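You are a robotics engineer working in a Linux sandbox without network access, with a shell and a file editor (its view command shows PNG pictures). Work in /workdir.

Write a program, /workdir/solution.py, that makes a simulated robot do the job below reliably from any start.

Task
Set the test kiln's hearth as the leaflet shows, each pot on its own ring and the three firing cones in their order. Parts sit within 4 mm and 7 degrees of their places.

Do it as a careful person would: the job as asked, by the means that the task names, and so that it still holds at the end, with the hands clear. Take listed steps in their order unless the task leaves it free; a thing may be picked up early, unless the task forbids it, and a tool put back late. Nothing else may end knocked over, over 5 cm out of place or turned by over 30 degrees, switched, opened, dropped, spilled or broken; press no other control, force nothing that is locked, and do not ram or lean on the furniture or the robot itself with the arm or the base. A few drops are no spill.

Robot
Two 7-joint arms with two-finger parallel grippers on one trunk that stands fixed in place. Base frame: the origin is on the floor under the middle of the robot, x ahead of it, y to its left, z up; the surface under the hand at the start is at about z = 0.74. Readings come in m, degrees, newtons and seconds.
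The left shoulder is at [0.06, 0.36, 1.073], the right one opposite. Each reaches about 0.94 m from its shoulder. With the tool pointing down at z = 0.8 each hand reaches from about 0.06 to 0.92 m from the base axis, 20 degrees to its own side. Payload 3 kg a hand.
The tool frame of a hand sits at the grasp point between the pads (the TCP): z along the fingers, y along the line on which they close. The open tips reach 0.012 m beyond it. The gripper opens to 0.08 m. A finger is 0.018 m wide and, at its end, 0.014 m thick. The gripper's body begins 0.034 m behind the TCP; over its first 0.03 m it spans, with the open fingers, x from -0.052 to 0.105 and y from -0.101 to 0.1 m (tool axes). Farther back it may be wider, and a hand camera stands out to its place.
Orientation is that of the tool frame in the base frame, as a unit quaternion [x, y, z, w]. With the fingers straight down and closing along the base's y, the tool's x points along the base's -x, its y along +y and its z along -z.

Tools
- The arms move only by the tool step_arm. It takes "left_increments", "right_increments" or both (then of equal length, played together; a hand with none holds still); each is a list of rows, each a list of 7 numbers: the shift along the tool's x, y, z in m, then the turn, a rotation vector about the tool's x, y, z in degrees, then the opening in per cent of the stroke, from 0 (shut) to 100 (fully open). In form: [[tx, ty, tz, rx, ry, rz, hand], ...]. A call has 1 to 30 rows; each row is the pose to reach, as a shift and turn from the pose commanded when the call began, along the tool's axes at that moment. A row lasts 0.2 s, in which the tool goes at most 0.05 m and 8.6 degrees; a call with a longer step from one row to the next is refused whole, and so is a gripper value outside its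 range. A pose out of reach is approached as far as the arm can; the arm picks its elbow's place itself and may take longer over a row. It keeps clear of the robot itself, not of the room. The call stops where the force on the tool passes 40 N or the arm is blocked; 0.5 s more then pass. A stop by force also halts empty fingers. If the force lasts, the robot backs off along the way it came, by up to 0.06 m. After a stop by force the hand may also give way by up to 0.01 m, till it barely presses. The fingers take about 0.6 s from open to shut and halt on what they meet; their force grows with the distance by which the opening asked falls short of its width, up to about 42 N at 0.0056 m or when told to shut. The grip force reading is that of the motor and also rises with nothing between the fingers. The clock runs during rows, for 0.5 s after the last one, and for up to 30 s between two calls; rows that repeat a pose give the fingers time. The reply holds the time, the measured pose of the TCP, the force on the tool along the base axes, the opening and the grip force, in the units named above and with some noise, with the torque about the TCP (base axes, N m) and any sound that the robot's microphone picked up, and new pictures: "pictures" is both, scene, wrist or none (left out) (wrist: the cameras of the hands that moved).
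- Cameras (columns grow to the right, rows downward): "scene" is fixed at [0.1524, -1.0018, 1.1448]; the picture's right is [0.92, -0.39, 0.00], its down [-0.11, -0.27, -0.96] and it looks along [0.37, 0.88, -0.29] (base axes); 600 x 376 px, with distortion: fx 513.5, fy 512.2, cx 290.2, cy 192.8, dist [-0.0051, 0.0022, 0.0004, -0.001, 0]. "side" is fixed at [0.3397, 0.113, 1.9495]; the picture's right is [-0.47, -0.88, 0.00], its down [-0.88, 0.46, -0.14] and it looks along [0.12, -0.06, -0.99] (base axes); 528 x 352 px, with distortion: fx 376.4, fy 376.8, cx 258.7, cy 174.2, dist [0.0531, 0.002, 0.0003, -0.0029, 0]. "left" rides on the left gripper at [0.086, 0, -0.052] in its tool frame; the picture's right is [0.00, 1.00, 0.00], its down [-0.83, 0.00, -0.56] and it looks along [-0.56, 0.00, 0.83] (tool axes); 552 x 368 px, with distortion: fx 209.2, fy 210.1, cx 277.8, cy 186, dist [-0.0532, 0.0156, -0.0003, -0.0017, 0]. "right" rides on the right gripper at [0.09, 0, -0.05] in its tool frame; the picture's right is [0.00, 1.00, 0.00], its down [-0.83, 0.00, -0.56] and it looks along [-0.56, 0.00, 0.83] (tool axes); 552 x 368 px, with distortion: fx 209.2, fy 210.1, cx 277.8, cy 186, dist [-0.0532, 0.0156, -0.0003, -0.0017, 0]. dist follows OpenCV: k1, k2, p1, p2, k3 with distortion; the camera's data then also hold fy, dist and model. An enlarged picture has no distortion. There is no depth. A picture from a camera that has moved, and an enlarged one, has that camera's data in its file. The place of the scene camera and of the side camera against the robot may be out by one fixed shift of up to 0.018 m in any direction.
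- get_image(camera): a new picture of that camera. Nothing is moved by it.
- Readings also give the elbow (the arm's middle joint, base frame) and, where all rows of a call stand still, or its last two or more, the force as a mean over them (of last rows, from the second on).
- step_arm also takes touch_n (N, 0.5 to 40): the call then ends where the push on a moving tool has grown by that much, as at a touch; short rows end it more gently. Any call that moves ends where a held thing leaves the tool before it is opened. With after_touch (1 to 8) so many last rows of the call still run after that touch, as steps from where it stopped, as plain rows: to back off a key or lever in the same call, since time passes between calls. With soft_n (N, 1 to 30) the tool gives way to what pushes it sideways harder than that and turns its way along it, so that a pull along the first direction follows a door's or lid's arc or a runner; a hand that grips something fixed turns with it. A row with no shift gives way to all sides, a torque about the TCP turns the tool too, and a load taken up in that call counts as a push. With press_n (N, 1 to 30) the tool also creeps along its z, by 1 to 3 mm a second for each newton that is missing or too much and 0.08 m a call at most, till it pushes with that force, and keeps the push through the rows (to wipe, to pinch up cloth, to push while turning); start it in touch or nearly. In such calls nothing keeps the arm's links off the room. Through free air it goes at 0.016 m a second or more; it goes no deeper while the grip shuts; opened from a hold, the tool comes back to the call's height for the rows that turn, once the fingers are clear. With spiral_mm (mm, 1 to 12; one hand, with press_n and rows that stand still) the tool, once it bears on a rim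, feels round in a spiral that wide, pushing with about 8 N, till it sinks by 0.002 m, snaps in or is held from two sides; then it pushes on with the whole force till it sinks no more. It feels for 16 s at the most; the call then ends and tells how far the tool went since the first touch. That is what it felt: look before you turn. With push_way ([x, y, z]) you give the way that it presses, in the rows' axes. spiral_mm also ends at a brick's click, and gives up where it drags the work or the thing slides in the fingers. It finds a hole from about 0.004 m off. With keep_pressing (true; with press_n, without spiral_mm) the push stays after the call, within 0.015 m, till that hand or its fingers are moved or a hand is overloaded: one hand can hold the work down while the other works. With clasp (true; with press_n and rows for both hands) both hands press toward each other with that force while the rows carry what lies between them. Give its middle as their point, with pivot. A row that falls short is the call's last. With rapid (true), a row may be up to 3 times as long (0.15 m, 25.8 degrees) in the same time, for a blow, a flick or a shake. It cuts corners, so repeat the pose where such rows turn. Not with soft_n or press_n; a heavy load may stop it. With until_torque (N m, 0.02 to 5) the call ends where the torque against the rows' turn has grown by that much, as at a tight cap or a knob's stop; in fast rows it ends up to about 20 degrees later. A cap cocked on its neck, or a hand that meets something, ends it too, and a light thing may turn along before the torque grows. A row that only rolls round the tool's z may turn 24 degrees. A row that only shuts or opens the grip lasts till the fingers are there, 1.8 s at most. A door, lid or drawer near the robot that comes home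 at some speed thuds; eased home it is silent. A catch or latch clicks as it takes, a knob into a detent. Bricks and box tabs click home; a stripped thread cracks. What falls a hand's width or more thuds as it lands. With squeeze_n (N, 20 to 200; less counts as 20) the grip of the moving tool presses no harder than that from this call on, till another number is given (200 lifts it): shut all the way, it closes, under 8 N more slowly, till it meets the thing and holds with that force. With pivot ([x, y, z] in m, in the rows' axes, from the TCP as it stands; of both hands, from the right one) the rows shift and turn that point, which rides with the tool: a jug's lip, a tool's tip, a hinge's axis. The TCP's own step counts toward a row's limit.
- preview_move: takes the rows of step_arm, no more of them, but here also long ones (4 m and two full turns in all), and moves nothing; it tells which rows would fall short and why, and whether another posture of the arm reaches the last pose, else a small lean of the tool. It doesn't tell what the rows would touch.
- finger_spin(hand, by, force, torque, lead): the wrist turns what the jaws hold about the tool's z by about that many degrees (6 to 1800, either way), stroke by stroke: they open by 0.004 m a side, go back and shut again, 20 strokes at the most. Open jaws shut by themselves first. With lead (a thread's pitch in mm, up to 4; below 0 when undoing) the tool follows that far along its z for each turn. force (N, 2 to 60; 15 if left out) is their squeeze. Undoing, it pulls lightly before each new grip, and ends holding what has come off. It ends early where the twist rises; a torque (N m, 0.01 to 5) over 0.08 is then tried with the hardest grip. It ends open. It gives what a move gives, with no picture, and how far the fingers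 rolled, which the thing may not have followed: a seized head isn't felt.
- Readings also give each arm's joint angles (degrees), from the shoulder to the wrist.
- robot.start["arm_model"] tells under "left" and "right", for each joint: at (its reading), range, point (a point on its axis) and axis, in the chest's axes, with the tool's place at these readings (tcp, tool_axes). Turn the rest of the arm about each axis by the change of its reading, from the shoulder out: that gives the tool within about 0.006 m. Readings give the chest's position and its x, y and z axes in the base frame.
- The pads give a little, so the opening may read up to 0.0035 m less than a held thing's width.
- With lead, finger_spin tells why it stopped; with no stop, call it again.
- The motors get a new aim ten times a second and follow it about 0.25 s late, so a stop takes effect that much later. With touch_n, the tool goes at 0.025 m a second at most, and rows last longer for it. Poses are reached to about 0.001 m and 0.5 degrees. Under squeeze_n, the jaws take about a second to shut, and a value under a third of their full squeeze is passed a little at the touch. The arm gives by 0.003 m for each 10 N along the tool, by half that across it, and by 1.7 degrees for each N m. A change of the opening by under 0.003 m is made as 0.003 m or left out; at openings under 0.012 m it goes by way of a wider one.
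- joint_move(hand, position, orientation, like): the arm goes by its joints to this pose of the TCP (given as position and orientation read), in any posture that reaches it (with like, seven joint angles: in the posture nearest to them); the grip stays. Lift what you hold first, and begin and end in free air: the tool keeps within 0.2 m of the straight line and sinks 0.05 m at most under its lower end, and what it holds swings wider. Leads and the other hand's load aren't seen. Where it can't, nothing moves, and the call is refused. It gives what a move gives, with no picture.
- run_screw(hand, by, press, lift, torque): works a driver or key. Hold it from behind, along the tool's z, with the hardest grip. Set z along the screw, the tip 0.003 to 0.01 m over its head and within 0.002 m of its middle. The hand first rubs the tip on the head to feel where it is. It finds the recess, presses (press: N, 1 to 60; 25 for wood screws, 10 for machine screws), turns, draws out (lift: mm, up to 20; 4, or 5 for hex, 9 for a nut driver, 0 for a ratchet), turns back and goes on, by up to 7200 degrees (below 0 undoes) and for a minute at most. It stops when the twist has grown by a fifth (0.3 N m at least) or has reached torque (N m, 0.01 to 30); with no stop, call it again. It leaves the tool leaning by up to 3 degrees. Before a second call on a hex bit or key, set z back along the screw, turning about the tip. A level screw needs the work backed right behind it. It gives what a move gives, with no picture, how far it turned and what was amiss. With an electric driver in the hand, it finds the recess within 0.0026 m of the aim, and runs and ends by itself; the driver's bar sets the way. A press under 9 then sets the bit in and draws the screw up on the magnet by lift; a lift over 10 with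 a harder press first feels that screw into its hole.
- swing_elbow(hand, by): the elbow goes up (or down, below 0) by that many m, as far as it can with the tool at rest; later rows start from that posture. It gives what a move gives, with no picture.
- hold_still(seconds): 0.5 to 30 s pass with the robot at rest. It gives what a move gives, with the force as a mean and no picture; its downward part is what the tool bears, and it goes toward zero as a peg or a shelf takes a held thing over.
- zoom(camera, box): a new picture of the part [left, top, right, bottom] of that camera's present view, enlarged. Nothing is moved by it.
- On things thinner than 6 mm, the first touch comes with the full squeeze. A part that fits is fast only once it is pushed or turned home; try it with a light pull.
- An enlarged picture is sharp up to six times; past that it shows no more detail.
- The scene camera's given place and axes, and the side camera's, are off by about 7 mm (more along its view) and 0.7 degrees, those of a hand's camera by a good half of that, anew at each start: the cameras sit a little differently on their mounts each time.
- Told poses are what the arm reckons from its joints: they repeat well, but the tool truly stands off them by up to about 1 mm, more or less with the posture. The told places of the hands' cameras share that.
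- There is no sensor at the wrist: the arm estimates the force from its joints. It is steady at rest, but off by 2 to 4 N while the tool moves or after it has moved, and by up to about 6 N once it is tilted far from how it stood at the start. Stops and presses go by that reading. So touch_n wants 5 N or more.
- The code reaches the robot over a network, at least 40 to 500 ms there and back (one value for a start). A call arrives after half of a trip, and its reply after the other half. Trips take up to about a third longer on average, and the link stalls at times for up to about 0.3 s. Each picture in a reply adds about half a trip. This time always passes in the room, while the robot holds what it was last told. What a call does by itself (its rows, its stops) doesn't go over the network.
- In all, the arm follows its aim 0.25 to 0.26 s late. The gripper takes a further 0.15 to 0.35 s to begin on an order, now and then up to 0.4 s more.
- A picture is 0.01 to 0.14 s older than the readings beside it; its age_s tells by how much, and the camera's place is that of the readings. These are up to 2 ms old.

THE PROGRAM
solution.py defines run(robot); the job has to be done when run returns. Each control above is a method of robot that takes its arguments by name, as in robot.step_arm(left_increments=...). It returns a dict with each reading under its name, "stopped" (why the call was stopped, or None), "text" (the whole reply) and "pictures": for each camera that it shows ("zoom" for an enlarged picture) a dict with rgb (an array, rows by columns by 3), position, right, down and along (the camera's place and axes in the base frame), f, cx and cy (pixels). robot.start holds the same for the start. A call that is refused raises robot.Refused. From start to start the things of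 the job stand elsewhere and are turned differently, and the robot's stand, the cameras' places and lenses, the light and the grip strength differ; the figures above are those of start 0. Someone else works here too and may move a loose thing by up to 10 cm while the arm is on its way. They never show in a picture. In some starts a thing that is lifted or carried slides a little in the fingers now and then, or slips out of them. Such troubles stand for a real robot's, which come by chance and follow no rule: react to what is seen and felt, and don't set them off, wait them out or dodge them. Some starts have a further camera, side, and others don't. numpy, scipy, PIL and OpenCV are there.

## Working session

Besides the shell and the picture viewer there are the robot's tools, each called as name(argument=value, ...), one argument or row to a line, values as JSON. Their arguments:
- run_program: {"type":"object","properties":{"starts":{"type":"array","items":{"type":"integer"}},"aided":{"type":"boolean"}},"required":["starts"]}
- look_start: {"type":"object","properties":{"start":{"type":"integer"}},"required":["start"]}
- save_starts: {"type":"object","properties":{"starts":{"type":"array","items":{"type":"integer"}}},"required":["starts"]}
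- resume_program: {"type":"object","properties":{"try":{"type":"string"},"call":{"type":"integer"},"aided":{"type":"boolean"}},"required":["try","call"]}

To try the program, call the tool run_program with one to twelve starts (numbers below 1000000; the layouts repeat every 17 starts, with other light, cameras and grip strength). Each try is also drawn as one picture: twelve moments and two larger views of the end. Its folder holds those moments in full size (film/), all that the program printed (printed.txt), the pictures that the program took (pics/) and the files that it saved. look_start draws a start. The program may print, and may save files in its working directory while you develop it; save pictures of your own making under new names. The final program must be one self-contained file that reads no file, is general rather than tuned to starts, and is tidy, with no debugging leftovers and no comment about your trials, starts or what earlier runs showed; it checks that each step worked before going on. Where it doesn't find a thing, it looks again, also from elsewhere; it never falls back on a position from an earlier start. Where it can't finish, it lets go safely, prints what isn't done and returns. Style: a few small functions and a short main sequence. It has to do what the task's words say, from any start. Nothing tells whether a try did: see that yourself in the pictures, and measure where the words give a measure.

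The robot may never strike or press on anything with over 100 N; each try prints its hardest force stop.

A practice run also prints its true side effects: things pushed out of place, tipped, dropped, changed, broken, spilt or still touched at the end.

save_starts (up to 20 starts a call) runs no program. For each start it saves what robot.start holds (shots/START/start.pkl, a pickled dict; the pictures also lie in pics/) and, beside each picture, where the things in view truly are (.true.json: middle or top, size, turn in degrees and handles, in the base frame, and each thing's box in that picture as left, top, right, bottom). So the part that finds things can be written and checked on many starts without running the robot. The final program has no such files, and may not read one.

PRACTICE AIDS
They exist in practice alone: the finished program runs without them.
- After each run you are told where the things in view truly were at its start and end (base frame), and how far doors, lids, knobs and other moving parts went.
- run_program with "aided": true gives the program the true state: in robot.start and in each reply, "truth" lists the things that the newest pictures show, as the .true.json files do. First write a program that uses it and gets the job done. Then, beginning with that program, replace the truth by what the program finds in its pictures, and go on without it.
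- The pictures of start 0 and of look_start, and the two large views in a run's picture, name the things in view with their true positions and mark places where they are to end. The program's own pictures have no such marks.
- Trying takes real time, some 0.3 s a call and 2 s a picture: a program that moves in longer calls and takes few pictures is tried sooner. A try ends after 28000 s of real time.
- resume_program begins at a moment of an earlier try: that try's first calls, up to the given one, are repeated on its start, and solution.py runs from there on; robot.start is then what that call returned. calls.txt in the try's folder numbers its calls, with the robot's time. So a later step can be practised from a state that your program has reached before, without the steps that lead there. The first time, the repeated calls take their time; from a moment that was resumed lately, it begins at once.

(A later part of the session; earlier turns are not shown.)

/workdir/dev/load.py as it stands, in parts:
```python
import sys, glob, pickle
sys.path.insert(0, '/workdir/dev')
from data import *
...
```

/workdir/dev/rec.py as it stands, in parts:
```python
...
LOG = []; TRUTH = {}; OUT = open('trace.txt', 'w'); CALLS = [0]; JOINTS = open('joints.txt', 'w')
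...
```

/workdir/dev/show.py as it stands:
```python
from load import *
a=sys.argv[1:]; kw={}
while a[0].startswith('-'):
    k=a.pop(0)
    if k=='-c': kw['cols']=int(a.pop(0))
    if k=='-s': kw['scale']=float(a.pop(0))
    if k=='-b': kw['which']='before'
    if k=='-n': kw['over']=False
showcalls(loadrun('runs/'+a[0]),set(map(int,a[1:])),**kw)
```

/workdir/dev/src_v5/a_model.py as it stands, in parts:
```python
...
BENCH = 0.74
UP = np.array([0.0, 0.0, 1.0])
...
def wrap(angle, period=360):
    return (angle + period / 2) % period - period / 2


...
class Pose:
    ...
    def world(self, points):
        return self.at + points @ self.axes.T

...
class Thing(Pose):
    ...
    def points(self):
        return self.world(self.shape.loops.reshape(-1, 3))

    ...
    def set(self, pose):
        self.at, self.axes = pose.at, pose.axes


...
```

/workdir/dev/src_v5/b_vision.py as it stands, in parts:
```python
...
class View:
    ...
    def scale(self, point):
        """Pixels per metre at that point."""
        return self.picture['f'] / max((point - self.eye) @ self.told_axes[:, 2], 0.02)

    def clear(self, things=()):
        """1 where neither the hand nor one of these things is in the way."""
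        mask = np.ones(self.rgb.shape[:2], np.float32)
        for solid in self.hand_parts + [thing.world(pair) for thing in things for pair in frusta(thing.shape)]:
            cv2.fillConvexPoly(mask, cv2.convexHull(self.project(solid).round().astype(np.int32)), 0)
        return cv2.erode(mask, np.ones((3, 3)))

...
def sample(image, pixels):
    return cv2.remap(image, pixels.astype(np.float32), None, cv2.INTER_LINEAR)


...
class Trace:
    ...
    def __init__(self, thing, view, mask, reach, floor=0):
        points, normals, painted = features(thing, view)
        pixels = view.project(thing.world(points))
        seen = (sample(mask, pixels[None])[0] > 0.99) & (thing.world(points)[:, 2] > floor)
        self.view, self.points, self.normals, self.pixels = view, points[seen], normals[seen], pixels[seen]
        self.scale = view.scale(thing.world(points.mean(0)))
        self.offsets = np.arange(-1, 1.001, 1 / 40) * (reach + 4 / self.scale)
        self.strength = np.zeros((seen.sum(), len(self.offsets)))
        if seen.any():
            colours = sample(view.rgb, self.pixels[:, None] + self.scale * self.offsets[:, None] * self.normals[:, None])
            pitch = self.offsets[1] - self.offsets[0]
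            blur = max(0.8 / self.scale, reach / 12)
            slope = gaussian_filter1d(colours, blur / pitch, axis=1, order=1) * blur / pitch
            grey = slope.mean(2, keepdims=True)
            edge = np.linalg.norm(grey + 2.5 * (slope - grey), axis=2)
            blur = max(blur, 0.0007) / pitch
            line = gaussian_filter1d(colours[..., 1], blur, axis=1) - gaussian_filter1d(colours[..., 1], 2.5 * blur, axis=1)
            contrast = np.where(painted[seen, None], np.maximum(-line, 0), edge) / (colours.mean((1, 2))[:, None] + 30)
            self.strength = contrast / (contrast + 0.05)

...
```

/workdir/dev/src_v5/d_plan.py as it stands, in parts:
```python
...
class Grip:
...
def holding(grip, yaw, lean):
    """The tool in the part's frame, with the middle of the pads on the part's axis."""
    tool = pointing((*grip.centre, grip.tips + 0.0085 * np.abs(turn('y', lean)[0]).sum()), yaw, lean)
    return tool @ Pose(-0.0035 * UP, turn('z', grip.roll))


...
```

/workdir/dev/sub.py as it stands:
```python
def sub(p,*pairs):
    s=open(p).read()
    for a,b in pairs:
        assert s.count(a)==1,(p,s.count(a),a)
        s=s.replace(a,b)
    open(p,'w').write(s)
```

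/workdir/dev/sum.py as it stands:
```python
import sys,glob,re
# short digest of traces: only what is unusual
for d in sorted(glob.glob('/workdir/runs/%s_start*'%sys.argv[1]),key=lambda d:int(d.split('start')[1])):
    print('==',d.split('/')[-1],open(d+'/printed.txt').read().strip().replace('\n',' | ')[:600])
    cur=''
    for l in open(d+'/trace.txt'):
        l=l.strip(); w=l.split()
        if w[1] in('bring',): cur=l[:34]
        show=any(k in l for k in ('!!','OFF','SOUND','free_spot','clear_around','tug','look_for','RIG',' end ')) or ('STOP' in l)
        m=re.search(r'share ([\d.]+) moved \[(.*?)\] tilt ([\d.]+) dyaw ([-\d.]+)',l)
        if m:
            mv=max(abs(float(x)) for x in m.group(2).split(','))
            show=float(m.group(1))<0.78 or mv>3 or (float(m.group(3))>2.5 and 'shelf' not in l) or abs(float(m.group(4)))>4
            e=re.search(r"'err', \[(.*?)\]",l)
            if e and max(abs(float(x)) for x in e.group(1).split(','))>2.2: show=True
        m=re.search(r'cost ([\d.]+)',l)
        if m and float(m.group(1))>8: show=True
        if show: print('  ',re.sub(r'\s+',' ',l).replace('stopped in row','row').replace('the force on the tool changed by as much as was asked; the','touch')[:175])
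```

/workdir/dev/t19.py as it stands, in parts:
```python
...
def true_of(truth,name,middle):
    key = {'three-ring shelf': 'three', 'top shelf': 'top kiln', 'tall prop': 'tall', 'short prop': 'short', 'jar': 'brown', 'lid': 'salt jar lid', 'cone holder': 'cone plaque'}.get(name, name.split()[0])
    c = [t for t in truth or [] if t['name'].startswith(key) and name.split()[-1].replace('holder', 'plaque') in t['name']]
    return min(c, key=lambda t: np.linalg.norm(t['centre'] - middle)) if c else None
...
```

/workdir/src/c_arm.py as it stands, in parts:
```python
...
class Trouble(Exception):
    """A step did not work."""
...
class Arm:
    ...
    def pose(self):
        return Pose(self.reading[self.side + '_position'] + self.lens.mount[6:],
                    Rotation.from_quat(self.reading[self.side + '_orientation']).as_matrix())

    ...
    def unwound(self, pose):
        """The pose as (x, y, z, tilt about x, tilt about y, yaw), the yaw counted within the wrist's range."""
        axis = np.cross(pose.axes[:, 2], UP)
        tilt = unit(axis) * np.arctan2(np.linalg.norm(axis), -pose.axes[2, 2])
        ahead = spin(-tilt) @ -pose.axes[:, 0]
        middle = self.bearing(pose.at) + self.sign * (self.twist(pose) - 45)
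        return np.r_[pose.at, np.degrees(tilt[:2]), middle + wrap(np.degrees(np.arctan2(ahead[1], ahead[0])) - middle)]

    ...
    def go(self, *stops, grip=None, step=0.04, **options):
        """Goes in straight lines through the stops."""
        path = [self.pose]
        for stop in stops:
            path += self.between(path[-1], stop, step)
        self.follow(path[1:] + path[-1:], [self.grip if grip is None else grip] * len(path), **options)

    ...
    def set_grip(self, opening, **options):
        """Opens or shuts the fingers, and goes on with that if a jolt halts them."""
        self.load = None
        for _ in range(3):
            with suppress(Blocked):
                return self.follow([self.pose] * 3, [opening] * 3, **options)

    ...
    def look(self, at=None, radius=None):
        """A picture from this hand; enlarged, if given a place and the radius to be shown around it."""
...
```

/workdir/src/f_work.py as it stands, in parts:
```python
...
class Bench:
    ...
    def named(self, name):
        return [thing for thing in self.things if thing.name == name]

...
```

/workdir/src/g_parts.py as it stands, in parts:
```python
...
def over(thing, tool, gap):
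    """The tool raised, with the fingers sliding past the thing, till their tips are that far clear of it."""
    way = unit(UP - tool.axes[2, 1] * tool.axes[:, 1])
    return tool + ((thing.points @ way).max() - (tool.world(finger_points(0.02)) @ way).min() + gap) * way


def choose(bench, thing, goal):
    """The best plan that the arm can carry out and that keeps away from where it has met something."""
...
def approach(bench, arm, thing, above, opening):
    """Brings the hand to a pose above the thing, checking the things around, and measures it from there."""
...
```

```bash
cd /workdir; python3 dev/sum.py 036 | grep -v "STOP row.*touch" | grep -v "free_spots" | cut -c1-190 | head -120; tail -22 runs/036_start312/trace.txt | cut -c1-180; tail -22 runs/036_start312/joints.txt
```

```text
== 036_start301 the tall prop slipped from the fingers | the cone holder is not where it was
   76 STOP row 4 (right hand): the held thing left the tool; the commanded pose is now the [0.4626, 0.0781, 0.8732] [-1.0, -0.8, 0.5] 0.0
   76 look_for tall prop
   87 -> look_for tall prop middle [0.466 0.078 0.793] tilt 0 err [0.6, -0.6, -0.7] tilt 0
   150 fit black bottle share 1.00 moved [-0.9, 0.9, 0.0] tilt 0.0 dyaw -0.1 z 0.7400 ('err', [-0.2, -2.6, 0.0], 0, -1)
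   158 fit black bottle held share 0.99 moved [0.1, -0.2, 0.5] tilt 1.1 dyaw 0.3 z 0.7945 ('err', [0.7, -2.8, 0.5], 1, -1)
   178 fit green bottle held share 0.97 moved [0.2, 0.2, 0.3] tilt 1.1 dyaw 7.4 z 0.7938 ('err', [0.7, -0.7, 0.8], 1, -1)
   251 OFF right [3.7, -1.2, -2.8] 0.6 at [0.492 0.271 0.9 ] stretch 0.654 [37.1, 50.1, 24.8, 74.6, -17.5, 53.1, -27.1]
   325 fit red cup share 0.99 moved [-0.0, -0.1, 0.0] tilt 0.0 dyaw 0.0 z 0.8760 ('err', [0.4, -2.3, 0.0], 0, '')
   340 fit white cup held share 0.98 moved [1.0, -0.7, 1.3] tilt 0.6 dyaw 0.0 z 0.8911 ('err', [0.2, -2.5, 0.1], 0, '')
   360 fit yellow cup held share 0.82 moved [0.8, -1.6, 1.5] tilt 0.3 dyaw -0.0 z 0.8917 ('err', [0.1, -3.3, 1.7], 0, '')
   371 fit red cup share 0.99 moved [-0.7, 0.1, 0.0] tilt 0.0 dyaw 0.0 z 0.8760 ('err', [-0.3, -2.3, 0.0], 0, '')
   372 fit white cup share 0.95 moved [0.2, -0.1, 0.0] tilt 0.0 dyaw 0.0 z 0.8760 ('err', [0.6, -2.3, 0.0], 0, '')
   416 fit cone holder share 0.55 moved [-3.5, -0.7, 0.0] tilt 0.0 dyaw 3.4 z 0.7400
   416 !! Lost the cone holder is not where it was
   416 look_for cone holder
   428 -> look_for cone holder middle [0.489 0.091 0.749] tilt 0
   469 fit jar share 0.56 moved [-1.7, -5.2, 0.0] tilt 0.0 dyaw 0.0 z 0.9440 ('err', [-8.2, -4.3, -44.0], 7, '')
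   470 fit jar held share 0.60 moved [-0.7, -6.5, -4.3] tilt 3.4 dyaw -0.0 z 0.9858 ('err', [-9.3, -4.6, 41.7], 0, '')
   470 look_for jar
   480 -> look_for jar middle [0.673 0.047 0.963] tilt 0 err [1.0, -1.4, 0.0] tilt 0
   516 fit lid held share 1.00 moved [1.4, -0.0, 1.3] tilt 2.8 dyaw -0.0 z 0.9981 ('err', [1.8, -1.7, 0.0], 3, '')
   562 fit yellow cone held share 0.97 moved [0.2, -1.1, 1.3] tilt 3.4 dyaw -0.8 z 0.9777
   598 end elbow y 0.474 hearth [ 0.68545681 -0.00113105 0.74000095] cpu 86 real 1008
== 036_start310 
   159 fit blue bottle held share 0.99 moved [0.6, -0.9, 0.4] tilt 2.6 dyaw 0.6 z 0.7942 ('err', [-0.9, 1.3, 0.2], 0, 0)
   429 fit lid share 0.76 moved [-0.4, -0.6, 0.0] tilt 0.0 dyaw 0.0 z 0.9750 ('err', [0.3, -0.4, 0.0], 0, '')
   491 fit green cone held share 0.97 moved [-0.3, 2.0, 0.3] tilt 2.7 dyaw -1.6 z 0.9763
   506 end elbow y 0.4809 hearth [6.34878383e-01 1.75036604e-04 7.40013665e-01] cpu 53 real 799
== 036_start311 
   177 fit blue bottle held share 0.97 moved [1.2, -0.9, 0.8] tilt 3.1 dyaw 0.4 z 0.7947 ('err', [-0.8, 0.3, 0.6], 0, 0)
   212 fit three-ring shelf held share 1.00 moved [-1.4, 6.5, -1.0] tilt 3.8 dyaw 2.0 z 0.9121 ('err', [-0.3, -0.1, -0.9], 4, 0)
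   521 end elbow y 0.46 hearth [ 0.63484843 -0.04992465 0.74000814] cpu 56 real 800
== 036_start312 the short prop slipped from the fingers | masks)) if len(trace.points)] |                                  ^^^^^^^^^^^^^^^^^^^^^^^^^^^^^^^^^^^^^^^^^^^^^^^^^^^^^^^^^^^^^^^^^^^
   67 tug cone holder [0.656 0.069 0.749]
   75 OFF right [-2.6, -0.9, -5.3] 0.4 at [0.622 0.057 0.799] stretch 0.614 [21.9, 48.9, 17.5, 89.5, -18.6, 44.4, -58.2]
   75 look_for cone holder
   86 -> look_for cone holder middle [0.621 0.056 0.749] tilt 0
   86 -> tug True
   89 tug cone holder [0.621 0.056 0.749]
   89 -> tug False
   89 clear_around cone holder
   240 fit green bottle held share 0.91 moved [1.2, -0.6, -0.0] tilt 2.6 dyaw -4.6 z 0.7945 ('err', [1.0, -0.7, -0.5], 1, 4)
   322 STOP row 6 (right hand): the held thing left the tool; the commanded pose is now the [0.5467, -0.0264, 0.8854] [0.1, -0.6, 1.4] 0.0
   322 SOUND {'heard': 'thud'}
   322 look_for short prop
   323 SOUND {'heard': 'thud'}
   354 end elbow y 0.4911 hearth [ 7.85338677e-01 -3.48510295e-04 7.40014629e-01] cpu 114 real 698
== 036_start313 the lid is not where it was
   91 fit lid share 0.20 moved [-1.9, -2.1, 0.0] tilt 0.0 dyaw 0.0 z 0.7400 ('err', [29.1, -54.7, 0.0], 0, '')
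   91 !! Lost the lid is not where it was
   91 look_for lid
   103 -> look_for lid middle [ 0.812 -0.337 0.753] tilt 0 err [1.0, -0.3, 0.0] tilt 0
   382 fit white cup held share 0.74 moved [0.1, 1.2, -0.6] tilt 2.0 dyaw 0.1 z 0.8893 ('err', [-0.1, 0.1, -0.7], 0, '')
   585 end elbow y 0.51 hearth [0.73551663 0.04988155 0.7400129 ] cpu 64 real 920
== 036_start314 
   48 take left cost 10.7 tips 9 pick [ -8. -2. -76.] place -90.0
   175 fit blue bottle held share 0.97 moved [2.7, 0.7, 0.6] tilt 2.6 dyaw 0.3 z 0.7951 ('err', [-0.6, 1.2, 0.1], 1, 0)
   194 take_shelf left cost 9.6 hold [-1.3, 88.8, 4.0] [ 0.44 -0.9 -0. ]
   210 fit three-ring shelf held share 0.97 moved [-0.1, -4.0, 0.2] tilt 3.7 dyaw 0.4 z 0.9133 ('err', [0.2, 0.1, 0.3], 4, 0)
   375 fit top shelf held share 0.92 moved [-0.3, -5.7, 0.9] tilt 3.6 dyaw 0.0 z 0.9815 ('err', [-0.3, 0.5, -0.5], 4, 0)
   533 end elbow y 0.495 hearth [ 7.35020570e-01 -4.98834665e-05 7.40014433e-01] cpu 58 real 937
== 036_start315 the lid is not where it was
   53 fit lid share 0.47 moved [-2.9, 2.1, 0.0] tilt 0.0 dyaw 0.0 z 0.7400 ('err', [9.2, -84.4, 0.0], 0, '')
   53 !! Lost the lid is not where it was
   53 look_for lid
   65 -> look_for lid middle [ 0.826 -0.008 0.753] tilt 0 err [-0.5, 1.6, 0.0] tilt 0
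   179 fit green bottle held share 0.94 moved [1.7, 1.1, 0.7] tilt 2.8 dyaw 0.0 z 0.7949 ('err', [-1.4, -0.4, 0.9], 1, 0)
   200 fit blue bottle held share 0.96 moved [0.7, -2.9, -0.2] tilt 3.4 dyaw 0.2 z 0.7939 ('err', [-1.2, 1.5, -0.1], 1, 0)
   443 fit jar held share 0.84 moved [-1.0, -1.4, 1.3] tilt 0.4 dyaw 0.1 z 0.9589 ('err', [-2.0, -2.4, 0.9], 0, '')
   465 fit jar share 0.77 moved [3.7, -0.6, 0.0] tilt 0.0 dyaw 0.0 z 0.9440 ('err', [2.7, -1.0, 0.0], 0, '')
   466 fit lid held share 0.68 moved [4.1, -0.6, -4.8] tilt 5.3 dyaw -0.1 z 0.9912 ('err', [4.5, 0.0, -5.8], 1, '')
   543 fit lid share 0.76 moved [-0.2, 0.6, 0.0] tilt 0.0 dyaw 0.0 z 0.9750 ('err', [-1.1, 0.9, 0.0], 0, '')
   547 end elbow y 0.4851 hearth [6.34101539e-01 7.20490957e-04 7.40016805e-01] cpu 60 real 876
== 036_start316 
   375 fit top shelf held share 0.95 moved [-0.9, -7.2, 1.1] tilt 3.7 dyaw -1.0 z 0.9818 ('err', [1.5, 0.6, -0.2], 4, 0)
   528 end elbow y 0.4912 hearth [0.58608209 0.05022148 0.74001653] cpu 54 real 931
== 036_start317 
   48 take right cost 15.7 tips 9 pick [ -8. -9. 141.] place -90.0
   162 take right cost 8.5 tips 62 pick [-19. -26. -36.] place -30.0
   442 fit jar held share 0.73 moved [-0.7, -1.8, 1.0] tilt 0.3 dyaw 0.0 z 0.9589 ('err', [-0.6, -2.2, 0.9], 0, '')
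   491 take right cost 8.6 tips 27 pick [-11. -21. -27.] place 90.0
   541 fit lid share 0.70 moved [0.8, 1.3, 0.0] tilt 0.0 dyaw 0.0 z 0.9750 ('err', [0.9, 0.7, 0.0], 0, '')
   545 end elbow y 0.497 hearth [ 0.73537781 -0.05073805 0.74001134] cpu 58 real 875
== 036_start319 
   467 take right cost 11.1 tips 27 pick [-25. -26. 137.] place -90.0
   484 fit yellow cone held share 0.00 moved [0.0, 0.0, 0.0] tilt 0.4 dyaw 0.0 z 0.9760
   508 fit green cone held share 0.00 moved [0.0, 0.0, 0.0] tilt 0.2 dyaw 0.0 z 0.9756
   519 fit lid share 0.77 moved [-0.2, 0.6, 0.0] tilt 0.0 dyaw 0.0 z 0.9750 ('err', [0.7, 0.2, -0.0], 0, '')
   523 end elbow y 0.4779 hearth [ 0.68510942 -0.10007412 0.73999994] cpu 55 real 801
== 036_start320 the green bottle slipped from the fingers
   130 fit black bottle share 1.00 moved [-0.9, -0.3, 0.0] tilt 0.0 dyaw -4.7 z 0.7400 ('err', [-0.1, 0.6, 0.0], 0, 0)
   155 STOP row 5 (right hand): the held thing left the tool; the commanded pose is now the [0.6144, -0.3967, 0.8966] [0.3, 0.0, 1.3] 0.0
   155 look_for green bottle
   166 -> look_for green bottle middle [ 0.586 -0.349 0.759] tilt 90 err [-0.1, 1.0, -0.3] tilt 90
   169 take right cost 11.1 tips 59 pick [ 2. -15. -84.] place 75.0
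   173 fit green bottle share 0.97 moved [-0.5, 0.1, 0.0] tilt 90.0 dyaw -0.2 z 0.7587 ('err', [-0.5, 1.1, -0.3], 90, 0)
   184 look_for green bottle
   196 -> look_for green bottle middle [ 0.568 -0.55 0.778] tilt 0 err [-0.3, 1.1, 0.0] tilt 0
   231 fit blue bottle held share 0.99 moved [0.2, -1.8, 0.5] tilt 2.7 dyaw 0.2 z 0.7946 ('err', [-0.3, 1.3, 0.6], 1, 0)
   499 fit lid share 0.76 moved [-0.2, -1.1, 0.0] tilt 0.0 dyaw 0.0 z 0.9750 ('err', [0.3, 0.4, 0.0], 0, '')
   573 end elbow y 0.4912 hearth [ 0.68518864 -0.04937266 0.74000761] cpu 76 real 875
== 036_start321 
   501 end elbow y 0.4829 hearth [6.34621841e-01 5.12537920e-04 7.40001128e-01] cpu 53 real 794
270   fit tall prop  share 0.91 moved [1.4, 0.5, 0.0] tilt 0.0 dyaw 0.0 z 0.7800 ('err', [1.3, -0.3, 0.4], 0, '')
271   fit tall prop  share 0.97 moved [0.7, 0.9, 0.0] tilt 0.0 dyaw 0.0 z 0.7800 ('err', [1.1, 0.4, 0.4], 0, '')
272   fit tall prop  share 0.97 moved [0.3, 0.6, 0.0] tilt 0.0 dyaw 0.0 z 0.7800 ('err', [0.7, -0.4, 0.4], 0, '')
273   fit black bottle  share 0.99 moved [0.6, 0.4, 0.0] tilt 0.0 dyaw 0.2 z 0.7800 ('err', [0.4, 0.6, 0.0], 0, 1)
274   fit green bottle  share 1.00 moved [-0.0, 0.1, 0.0] tilt 0.0 dyaw -1.3 z 0.7800 ('err', [-0.2, -0.4, 0.0], 0, 0)
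275   fit blue bottle  share 0.98 moved [0.1, 0.4, 0.0] tilt 0.0 dyaw -0.1 z 0.7800 ('err', [0.1, -0.2, 0.0], 0, 0)
275 bring three-ring shelf [0.894 0.228 0.775] -> [0.0, 0.0, 128.0]
279   fit three-ring shelf  share 1.00 moved [0.3, -0.1, 0.0] tilt 0.0 dyaw 0.0 z 0.7750 ('err', [-0.4, -0.1, 0.0], 0, 0)
279 take_shelf left cost 7.0 hold [-1.3, 88.8, 4.0] [ 0.44 -0.9  -0.  ]
288   shut 0.008 34.0 [-2.3, 0.4, -0.2]
295   fit three-ring shelf held share 0.98 moved [0.9, -2.4, 0.4] tilt 3.4 dyaw -0.4 z 0.9134 ('err', [0.2, 0.2, 0.4], 3, 0)
297   fit three-ring shelf held share 0.98 moved [-0.1, -0.4, -0.4] tilt 3.8 dyaw -0.1 z 0.8971 ('err', [0.2, -0.4, 0.1], 4, 0)
308   fit three-ring shelf held share 0.90 moved [0.4, -0.5, 0.1] tilt 0.1 dyaw 0.3 z 0.8682 ('err', [-0.3, -0.8, 0.2], 0, 0)
308 bring short prop [ 0.546 -0.025  0.74 ] -> [60.1, -77.9, 136.0]
313 take right cost 2.4 tips 38 pick [ 12. -21.  30.] place 45.0
317   fit short prop  share 1.00 moved [0.1, 0.4, 0.0] tilt 0.0 dyaw 0.0 z 0.7400 ('err', [0.4, -0.5, 0.4], 0, '')
320   shut 0.0297 34.4 [-1.0, 0.0, 3.8]
322    STOP stopped in row 6 (right hand): the held thing left the tool; the commanded pose is now the [0.5467, -0.0264, 0.8854] [0.1, -0.6, 1.4] 0.0
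322    SOUND {'heard': 'thud'}
322 look_for short prop
323    SOUND {'heard': 'thud'}
354 end elbow y 0.4911 hearth [ 7.85338677e-01 -3.48510295e-04  7.40014629e-01] cpu 114 real 698
318 right [0.5456, -0.0248, 0.8391] [32, 26, -2, 132, -29, -2, 30] [0.241, -0.2479, 1.3208] [0.2, -0.8, 0.9] 0.0519
319 right [0.546, -0.0257, 0.7942] [39, 33, -9, 130, -28, -8, 31] [0.2559, -0.2191, 1.293] [-1.1, -0.3, -0.1] 0.0519
320 right [0.546, -0.0252, 0.7944] [39, 33, -9, 130, -28, -7, 31] [0.2559, -0.2191, 1.293] [-1.0, 0.0, 3.8] 0.0297
322 right [0.5467, -0.0264, 0.8854] [25, 19, 6, 133, -29, 4, 28] [0.2209, -0.2761, 1.344] [0.1, -0.6, 1.4] 0.0
323 right [0.5461, -0.0267, 0.9409] [18, 12, 15, 134, -20, 11, 20] [0.1891, -0.297, 1.3657] [-1.1, -0.6, -0.2] 0.0
324 right [0.4508, -0.4198, 1.081] [-9, -27, 0, 145, 0, 62, -9] [-0.011, -0.3478, 1.3921] [-1.3, 0.7, -0.3] 0.0
325 right [0.5273, -0.0376, 0.9405] [13, 19, 23, 113, -8, 60, 6] [0.2231, -0.289, 1.3468] [-0.7, -0.9, -0.5] 0.0797
327 right [0.5292, -0.013, 0.9428] [19, 17, 16, 116, 6, 51, 66] [0.213, -0.2839, 1.3509] [1.5, -0.4, 0.8] 0.0797
329 right [0.5553, -0.0473, 0.9415] [8, 19, 28, 115, -23, 53, -60] [0.2251, -0.298, 1.348] [-0.9, -0.8, 0.0] 0.0797
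330 right [0.5551, -0.0474, 0.9426] [8, 19, 28, 116, -23, 52, -60] [0.223, -0.2979, 1.3491] [-0.3, -1.0, 0.5] 0.0797
332 right [0.5699, -0.0314, 0.9418] [-1, 20, 37, 118, -30, 43, -110] [0.2329, -0.314, 1.3459] [-1.8, -0.2, -0.1] 0.0797
334 left [0.4989, 0.4197, 1.0796] [-8, -12, 1, 129, -1, 73, -7] [0.0719, 0.361, 1.399] [0.0, -0.2, 0.7] 0.0799
336 left [0.6791, 0.3996, 1.0807] [-5, 22, 2, 84, -2, 88, -2] [0.256, 0.374, 1.3341] [0.4, 0.9, 0.1] 0.0799
338 left [0.5341, 0.129, 1.0822] [10, 2, 14, 113, 4, 75, 23] [0.1448, 0.324, 1.3861] [0.2, 0.6, -0.3] 0.0799
340 left [0.6593, 0.1, 1.0794] [12, 29, 13, 75, -1, 90, 25] [0.276, 0.294, 1.309] [1.5, 0.0, 0.7] 0.0799
342 left [0.4499, 0.4208, 1.08] [-6, -28, -3, 145, -2, 62, -8] [-0.0129, 0.3569, 1.3911] [1.0, -1.9, 0.4] 0.0799
344 right [0.5082, -0.3772, 1.0658] [-24, -13, 21, 132, 4, 68, -24] [0.0749, -0.3349, 1.398] [-0.9, 1.2, -0.4] 0.0797
345 right [0.5006, -0.4201, 1.0814] [-30, -13, 22, 129, 3, 74, -11] [0.0781, -0.335, 1.3979] [-0.7, -0.6, -0.7] 0.0797
347 right [0.681, -0.4001, 1.0813] [-22, 24, 24, 83, -9, 89, 2] [0.2571, -0.405, 1.33] [-0.6, 0.5, 0.6] 0.0797
349 right [0.5207, -0.0994, 1.0817] [-8, 2, 36, 113, 4, 74, 27] [0.1441, -0.3221, 1.3861] [0.3, -1.2, 1.1] 0.0797
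351 right [0.6611, -0.101, 1.0814] [-3, 33, 34, 74, -10, 91, 30] [0.29, -0.3251, 1.3018] [0.4, -0.9, -0.1] 0.0797
353 right [0.4513, -0.4205, 1.082] [-27, -28, 17, 144, 9, 63, -17] [-0.0009, -0.3021, 1.3891] [-1.0, -0.5, -0.1] 0.0797
```

```bash
cd /workdir; sed -n '/^45[0-9] /,/^50[0-9] /p' runs/036_start301/trace.txt | cut -c1-170 | head -30; awk '$1>=455 && $1<=472' runs/036_start301/joints.txt; for r in 033_start200:513 033_start204:417 024_start205:65; do d=${r%:*}; c=${r#*:}; echo $d; awk -v c=$c '$1>=c-14 && $1<=c' runs/$d/trace.txt | cut -c1-150;  awk -v c=$c '$1>=c-5 && $1<=c' runs/$d/joints.txt; done; python3 dev/show.py -c 3 -n 036_start301 464 469 470; cp /tmp/m.png /tmp/m1.png
```

```text
452 take right cost 0.4 tips 12 pick [ 0. -0. 35.] place 75.0
456   fit jar  share 1.00 moved [-0.1, 0.1, 0.0] tilt 0.0 dyaw 0.0 z 0.7400 ('err', [-0.4, -1.8, 0.0], 0, '')
459   shut 0.0475 41.3 [-0.5, -0.3, 1.9]
464   fit jar held share 0.82 moved [1.3, -0.4, 0.6] tilt 0.7 dyaw 0.0 z 0.9591 ('err', [1.7, -1.6, 0.1], 0, '')
465   settle 1 [0.2, 0.1, -0.2]
469   fit jar  share 0.56 moved [-1.7, -5.2, 0.0] tilt 0.0 dyaw 0.0 z 0.9440 ('err', [-8.2, -4.3, -44.0], 7, '')
470   fit jar held share 0.60 moved [-0.7, -6.5, -4.3] tilt 3.4 dyaw -0.0 z 0.9858 ('err', [-9.3, -4.6, 41.7], 0, '')
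470 look_for jar
480   -> look_for jar middle [0.673 0.047 0.963] tilt 0 err [1.0, -1.4, 0.0] tilt 0
484 take left cost 0.4 tips 12 pick [  0.  -0. -75.] place -75.0
488   fit jar  share 0.98 moved [0.3, 0.7, 0.0] tilt 0.0 dyaw 0.0 z 0.9440 ('err', [1.3, -0.7, 0.0], 0, '')
491   shut 0.0474 40.8 [-0.9, -2.0, -0.1]
496   fit jar held share 0.88 moved [0.0, 0.5, 0.5] tilt 0.2 dyaw 0.0 z 0.9583 ('err', [0.6, -0.3, 0.3], 0, '')
497   settle 1 [-0.3, 0.4, 0.4]
501   fit jar  share 0.99 moved [0.1, 0.5, 0.0] tilt 0.0 dyaw 0.0 z 0.9440 ('err', [0.6, -0.6, 0.0], 0, '')
455 right [0.6543, -0.4994, 0.8099] [-11, 33, -2, 114, 2, 33, -50] [0.2971, -0.409, 1.292] [0.8, -1.1, 1.6] 0.0653
457 right [0.6538, -0.5006, 0.7947] [-11, 35, -2, 113, 2, 32, -50] [0.3041, -0.4111, 1.2841] [-0.4, -0.8, 2.0] 0.0653
458 right [0.6533, -0.5005, 0.7635] [-12, 39, -2, 112, 3, 29, -50] [0.3181, -0.415, 1.2661] [-0.6, -0.3, 1.9] 0.0653
459 right [0.6534, -0.5005, 0.7637] [-12, 39, -2, 112, 3, 29, -50] [0.3181, -0.415, 1.2661] [-0.5, -0.3, 1.9] 0.0475
461 right [0.6537, -0.5004, 1.0005] [-11, 15, -2, 110, 1, 56, -49] [0.216, -0.3939, 1.358] [0.6, -0.1, -2.0] 0.0475
462 right [0.6638, 0.0491, 1.0011] [22, 38, 17, 75, -10, 69, -35] [0.2889, -0.242, 1.274] [0.3, -0.8, -0.9] 0.0475
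463 right [0.6643, 0.0488, 0.9822] [22, 39, 16, 76, -11, 67, -35] [0.2919, -0.2401, 1.2691] [-1.0, 0.0, 0.3] 0.0475
465 right [0.6647, 0.0491, 0.9705] [22, 39, 16, 78, -11, 64, -35] [0.2931, -0.24, 1.2678] [0.1, -0.7, 1.0] 0.0475
466 right [0.6644, 0.0492, 0.9681] [22, 39, 16, 78, -11, 64, -35] [0.2931, -0.24, 1.2672] [-1.1, -0.4, 1.0] 0.0475
467 right [0.6645, 0.0493, 0.9682] [22, 39, 16, 78, -11, 64, -35] [0.2938, -0.2398, 1.2671] [-1.0, -0.2, 1.5] 0.0587
468 right [0.6643, 0.049, 1.0142] [22, 37, 17, 75, -10, 70, -35] [0.286, -0.2429, 1.2781] [-2.3, 0.1, -0.9] 0.0587
471 right [0.4519, -0.4203, 1.0803] [-6, -27, -3, 145, -1, 62, -8] [-0.011, -0.3569, 1.392] [-0.7, -1.2, 1.2] 0.0587
472 left [0.6435, 0.06, 1.1141] [13, 27, 20, 74, -8, 90, 4] [0.2629, 0.286, 1.3178] [0.3, -0.6, -1.1] 0.0796
033_start200
501   fit jar  share 0.97 moved [-0.2, 0.1, 0.0] tilt 0.0 dyaw 0.0 z 0.7400 ('err', [-0.3, 0.2, 0.0], 0, '')
504   shut 0.0456 35.6 [0.0, 0.4, -0.1]
508   fit jar held share 1.00 moved [-0.2, 0.3, 0.8] tilt 0.5 dyaw -0.0 z 0.9583 ('err', [-0.5, 0.5, 0.3], 0, '')
509   settle 1 [0.5, -0.1, -0.5]
513   fit jar  share 0.96 moved [6.8, -1.0, 0.0] tilt 0.0 dyaw 0.0 z 0.9440 ('err', [-0.9, 0.7, 0.0], 0, '')
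509 right [0.6638, -0.0505, 0.9712] [13, 29, 16, 94, -9, 59, -42] [0.2721, -0.2861, 1.3101] [-0.2, -0.2, -1.0] 0.0456
510 right [0.664, -0.0508, 0.9699] [13, 29, 16, 94, -9, 59, -42] [0.273, -0.286, 1.3099] [0.2, -0.4, -1.0] 0.0456
511 right [0.6641, -0.0508, 0.9699] [13, 29, 16, 94, -9, 59, -42] [0.273, -0.286, 1.3099] [0.4, -0.6, -0.6] 0.0585
512 right [0.6634, -0.0506, 1.0146] [13, 27, 17, 91, -8, 64, -43] [0.2612, -0.2891, 1.3201] [-1.3, 0.9, -0.5] 0.0585
033_start204
405   fit jar  share 1.00 moved [1.4, 1.9, 0.0] tilt 0.0 dyaw 0.0 z 0.7400 ('err', [-1.0, 1.9, 0.0], 0, '')
408   shut 0.0468 41.0 [-0.3, -1.7, 0.5]
412   fit jar held share 0.91 moved [-0.7, -0.1, 2.3] tilt 1.0 dyaw -0.0 z 0.9599 ('err', [-0.6, 1.4, 1.9], 0, '')
413   settle 1 [-0.2, -0.5, 0.6]
417   fit jar  share 1.00 moved [6.3, -0.6, 0.0] tilt 0.0 dyaw 0.0 z 0.9440 ('err', [-0.9, 0.5, 0.0], 0, '')
413 right [0.5631, 0.048, 0.9689] [24, 24, 17, 103, -8, 53, -46] [0.2321, -0.2591, 1.3321] [-1.6, -0.2, 0.1] 0.0471
414 right [0.5635, 0.0479, 0.9674] [24, 24, 17, 103, -8, 53, -46] [0.232, -0.2581, 1.331] [-1.3, -2.4, 4.1] 0.0471
415 right [0.5636, 0.0479, 0.9675] [24, 24, 17, 103, -8, 53, -46] [0.2329, -0.258, 1.3311] [0.5, -2.0, 0.8] 0.0591
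416 right [0.5633, 0.0477, 1.013] [23, 20, 18, 101, -6, 59, -47] [0.22, -0.265, 1.342] [0.8, -0.7, -3.8] 0.0591
024_start205
53   fit short prop  share 1.00 moved [0.3, 0.9, 0.0] tilt 0.0 dyaw 0.0 z 0.7400 ('err', [0.7, -0.2, 0.4], 0, '')
56   shut 0.0298 31.2 [-1.6, -0.8, 0.8]
59   fit short prop held share 1.00 moved [-0.5, -0.4, 0.5] tilt 1.0 dyaw 0.0 z 0.7599 ('err', [0.9, -1.0, 0.2], 1, '')
60   settle 1 [-0.1, -0.5, -0.2]
61    STOP stopped in row 11 (left hand): the force on the tool changed by as much as was asked; the  [0.7455, 0.1679, 0.791] [-0.3, 0.3, 0.6] 0.0298
64   fit short prop  share 1.00 moved [0.4, -0.6, 0.0] tilt 0.0 dyaw 0.0 z 0.7400 ('err', [0.4, -0.5, 0.3], 0, '')
64 free_spots jar
64   -> free_spots [ 0.594 -0.491  0.74 ] tilt 0
64 bring jar [ 0.62  -0.437  0.74 ] -> [8.5, -540.0, -0.0]
60 left [0.7449, 0.1681, 0.7985] [13, 49, 3, 87, -3, 44, -47] [0.3429, 0.2892, 1.219] [-1.2, 0.9, -1.2] 0.0298
61 left [0.7455, 0.1679, 0.791] [13, 50, 3, 86, -3, 43, -47] [0.3458, 0.289, 1.2151] [-0.3, 0.3, 0.6] 0.0298
62 left [0.7455, 0.1679, 0.791] [13, 50, 3, 86, -3, 43, -47] [0.3458, 0.289, 1.2151] [-0.2, -0.1, 0.7] 0.042
63 left [0.7444, 0.1677, 0.8512] [13, 43, 4, 88, -3, 48, -47] [0.3279, 0.2941, 1.2468] [-2.8, 0.0, -2.3] 0.042
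65 left [0.4493, 0.4181, 1.0809] [0, -28, -8, 145, -4, 63, -5] [-0.015, 0.3718, 1.3911] [-1.6, -1.3, -1.8] 0.042
```

View /tmp/m1.png

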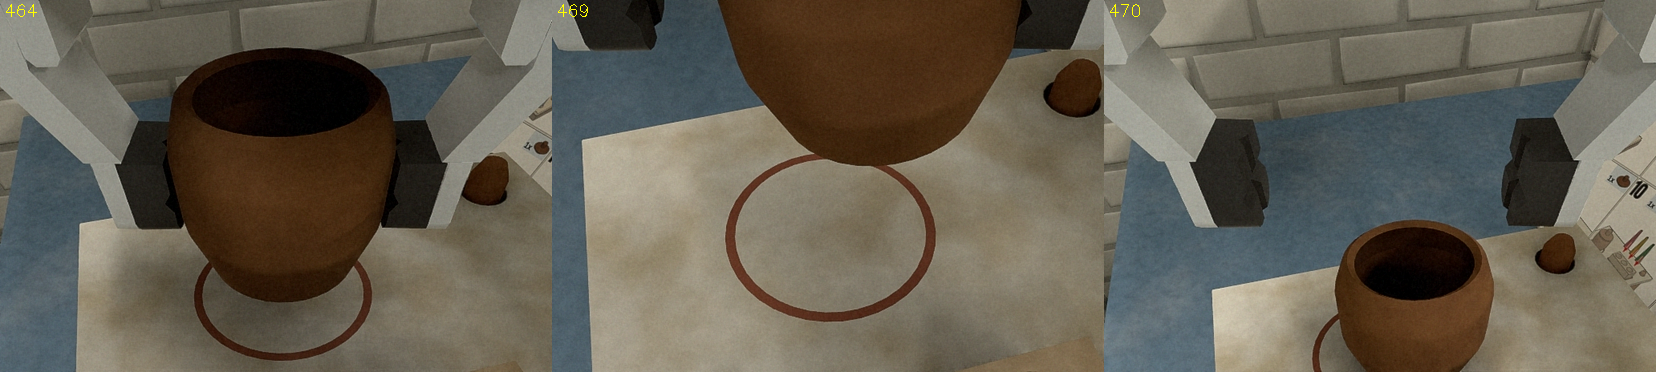

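```bash
cd /workdir; cat > /tmp/e.py <<'E'
import sys; sys.path.insert(0,'/workdir/dev')
from sub import sub
sub('/workdir/src/b_vision.py',
("""    return cv2.remap(image, pixels.astype(np.float32), None, cv2.INTER_LINEAR)
""","""    return cv2.remap(image, pixels.astype(np.float32), None, cv2.INTER_LINEAR) if pixels.size else pixels[..., 0]
"""),
("self.scale = view.scale(thing.world(points.mean(0)))","self.scale = view.scale(thing.world(points.mean(0)) if len(points) else thing.at)"))
E
python3 /tmp/e.py
cat > dev/rig3.py <<'E'

def set_level(bench, parts):
    jar, = bench.named('jar'); rng = np.random.default_rng(int(bench.hearth.at[0] * 1e6)); res = {}
    plan = choose(bench, jar, jar); arm = plan.arm; yaw0 = arm.unwound(jar @ plan.pick)[5]; home = jar.at.copy()
    approach(bench, arm, jar, over(jar, jar @ plan.pick, 0.02), 0.065)
    out = open('rig.txt', 'w')
    for k in range(120):
        tips, squeeze = [(0.012, 200), (0.012, 20), (0.0165, 200), (0.0165, 20)][k % 4]
        try:
            yaw = yaw0 + rng.uniform(-15, 15)
            tool = Pose(jar.at) @ holding(Grip(tips, 0.047, 0.018), yaw, 0) + np.r_[rng.normal(0, 0.0006, 3)]
            arm.go(over(jar, tool, 0.006), tool, grip=0.065, step=0.012)
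            arm.set_grip(0, squeeze_n=squeeze); o, f = arm.opening, arm.reading[arm.side + '_finger_force']
            jar.set(jar + (arm.pose.at - tool.at) @ tool.axes[:, 1] * tool.axes[:, 1]); arm.load = jar
            back = np.clip(home - jar.at, -0.005, 0.005) * (1, 1, 0)
            arm.go(arm.pose + 0.006 * UP, arm.pose + (back + 0.006 * UP), arm.pose + (back + 0.0005 * UP), step=0.004)
            arm.set_grip(0.059); was = jar.at.copy()
            arm.go(over(jar, arm.pose, 0.015), step=0.012)
            v = arm.look(jar.middle, 0.04); t = true_of(jar); d = (t['centre'] - jar.middle) * 1000
            print(k, tips, squeeze, o, f, round(wrap(yaw - t['yaw'])), *np.round(d @ tool.axes, 1), t['tilt'], file=out, flush=True)
            if abs(d[2]) > 3:
                arm.go(tool + 0.003 * UP, step=0.005, touch_n=6); arm.set_grip(0.079); arm.go(over(jar, tool, 0.02), step=0.008)
                arm.look(); t = true_of(jar)
            if t['tilt'] > 10 or abs(t['centre'][2] - 0.759) > 0.003: break
            jar.set(Pose(np.r_[t['centre'][:2], BENCH])); LOG.clear()
        except Trouble as e:
            print(k, 'trouble', e, file=out, flush=True); arm.load = None; arm.set_grip(0.07); arm.go(arm.pose + 0.05 * UP); arm.look(); t = true_of(jar)
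            if t['tilt'] > 10: break
            jar.set(Pose(np.r_[t['centre'][:2], BENCH]))
    raise Trouble('end of the test')
E
sh dev/mk.sh dev/rig3.py
```

```text
1693 solution.py
```

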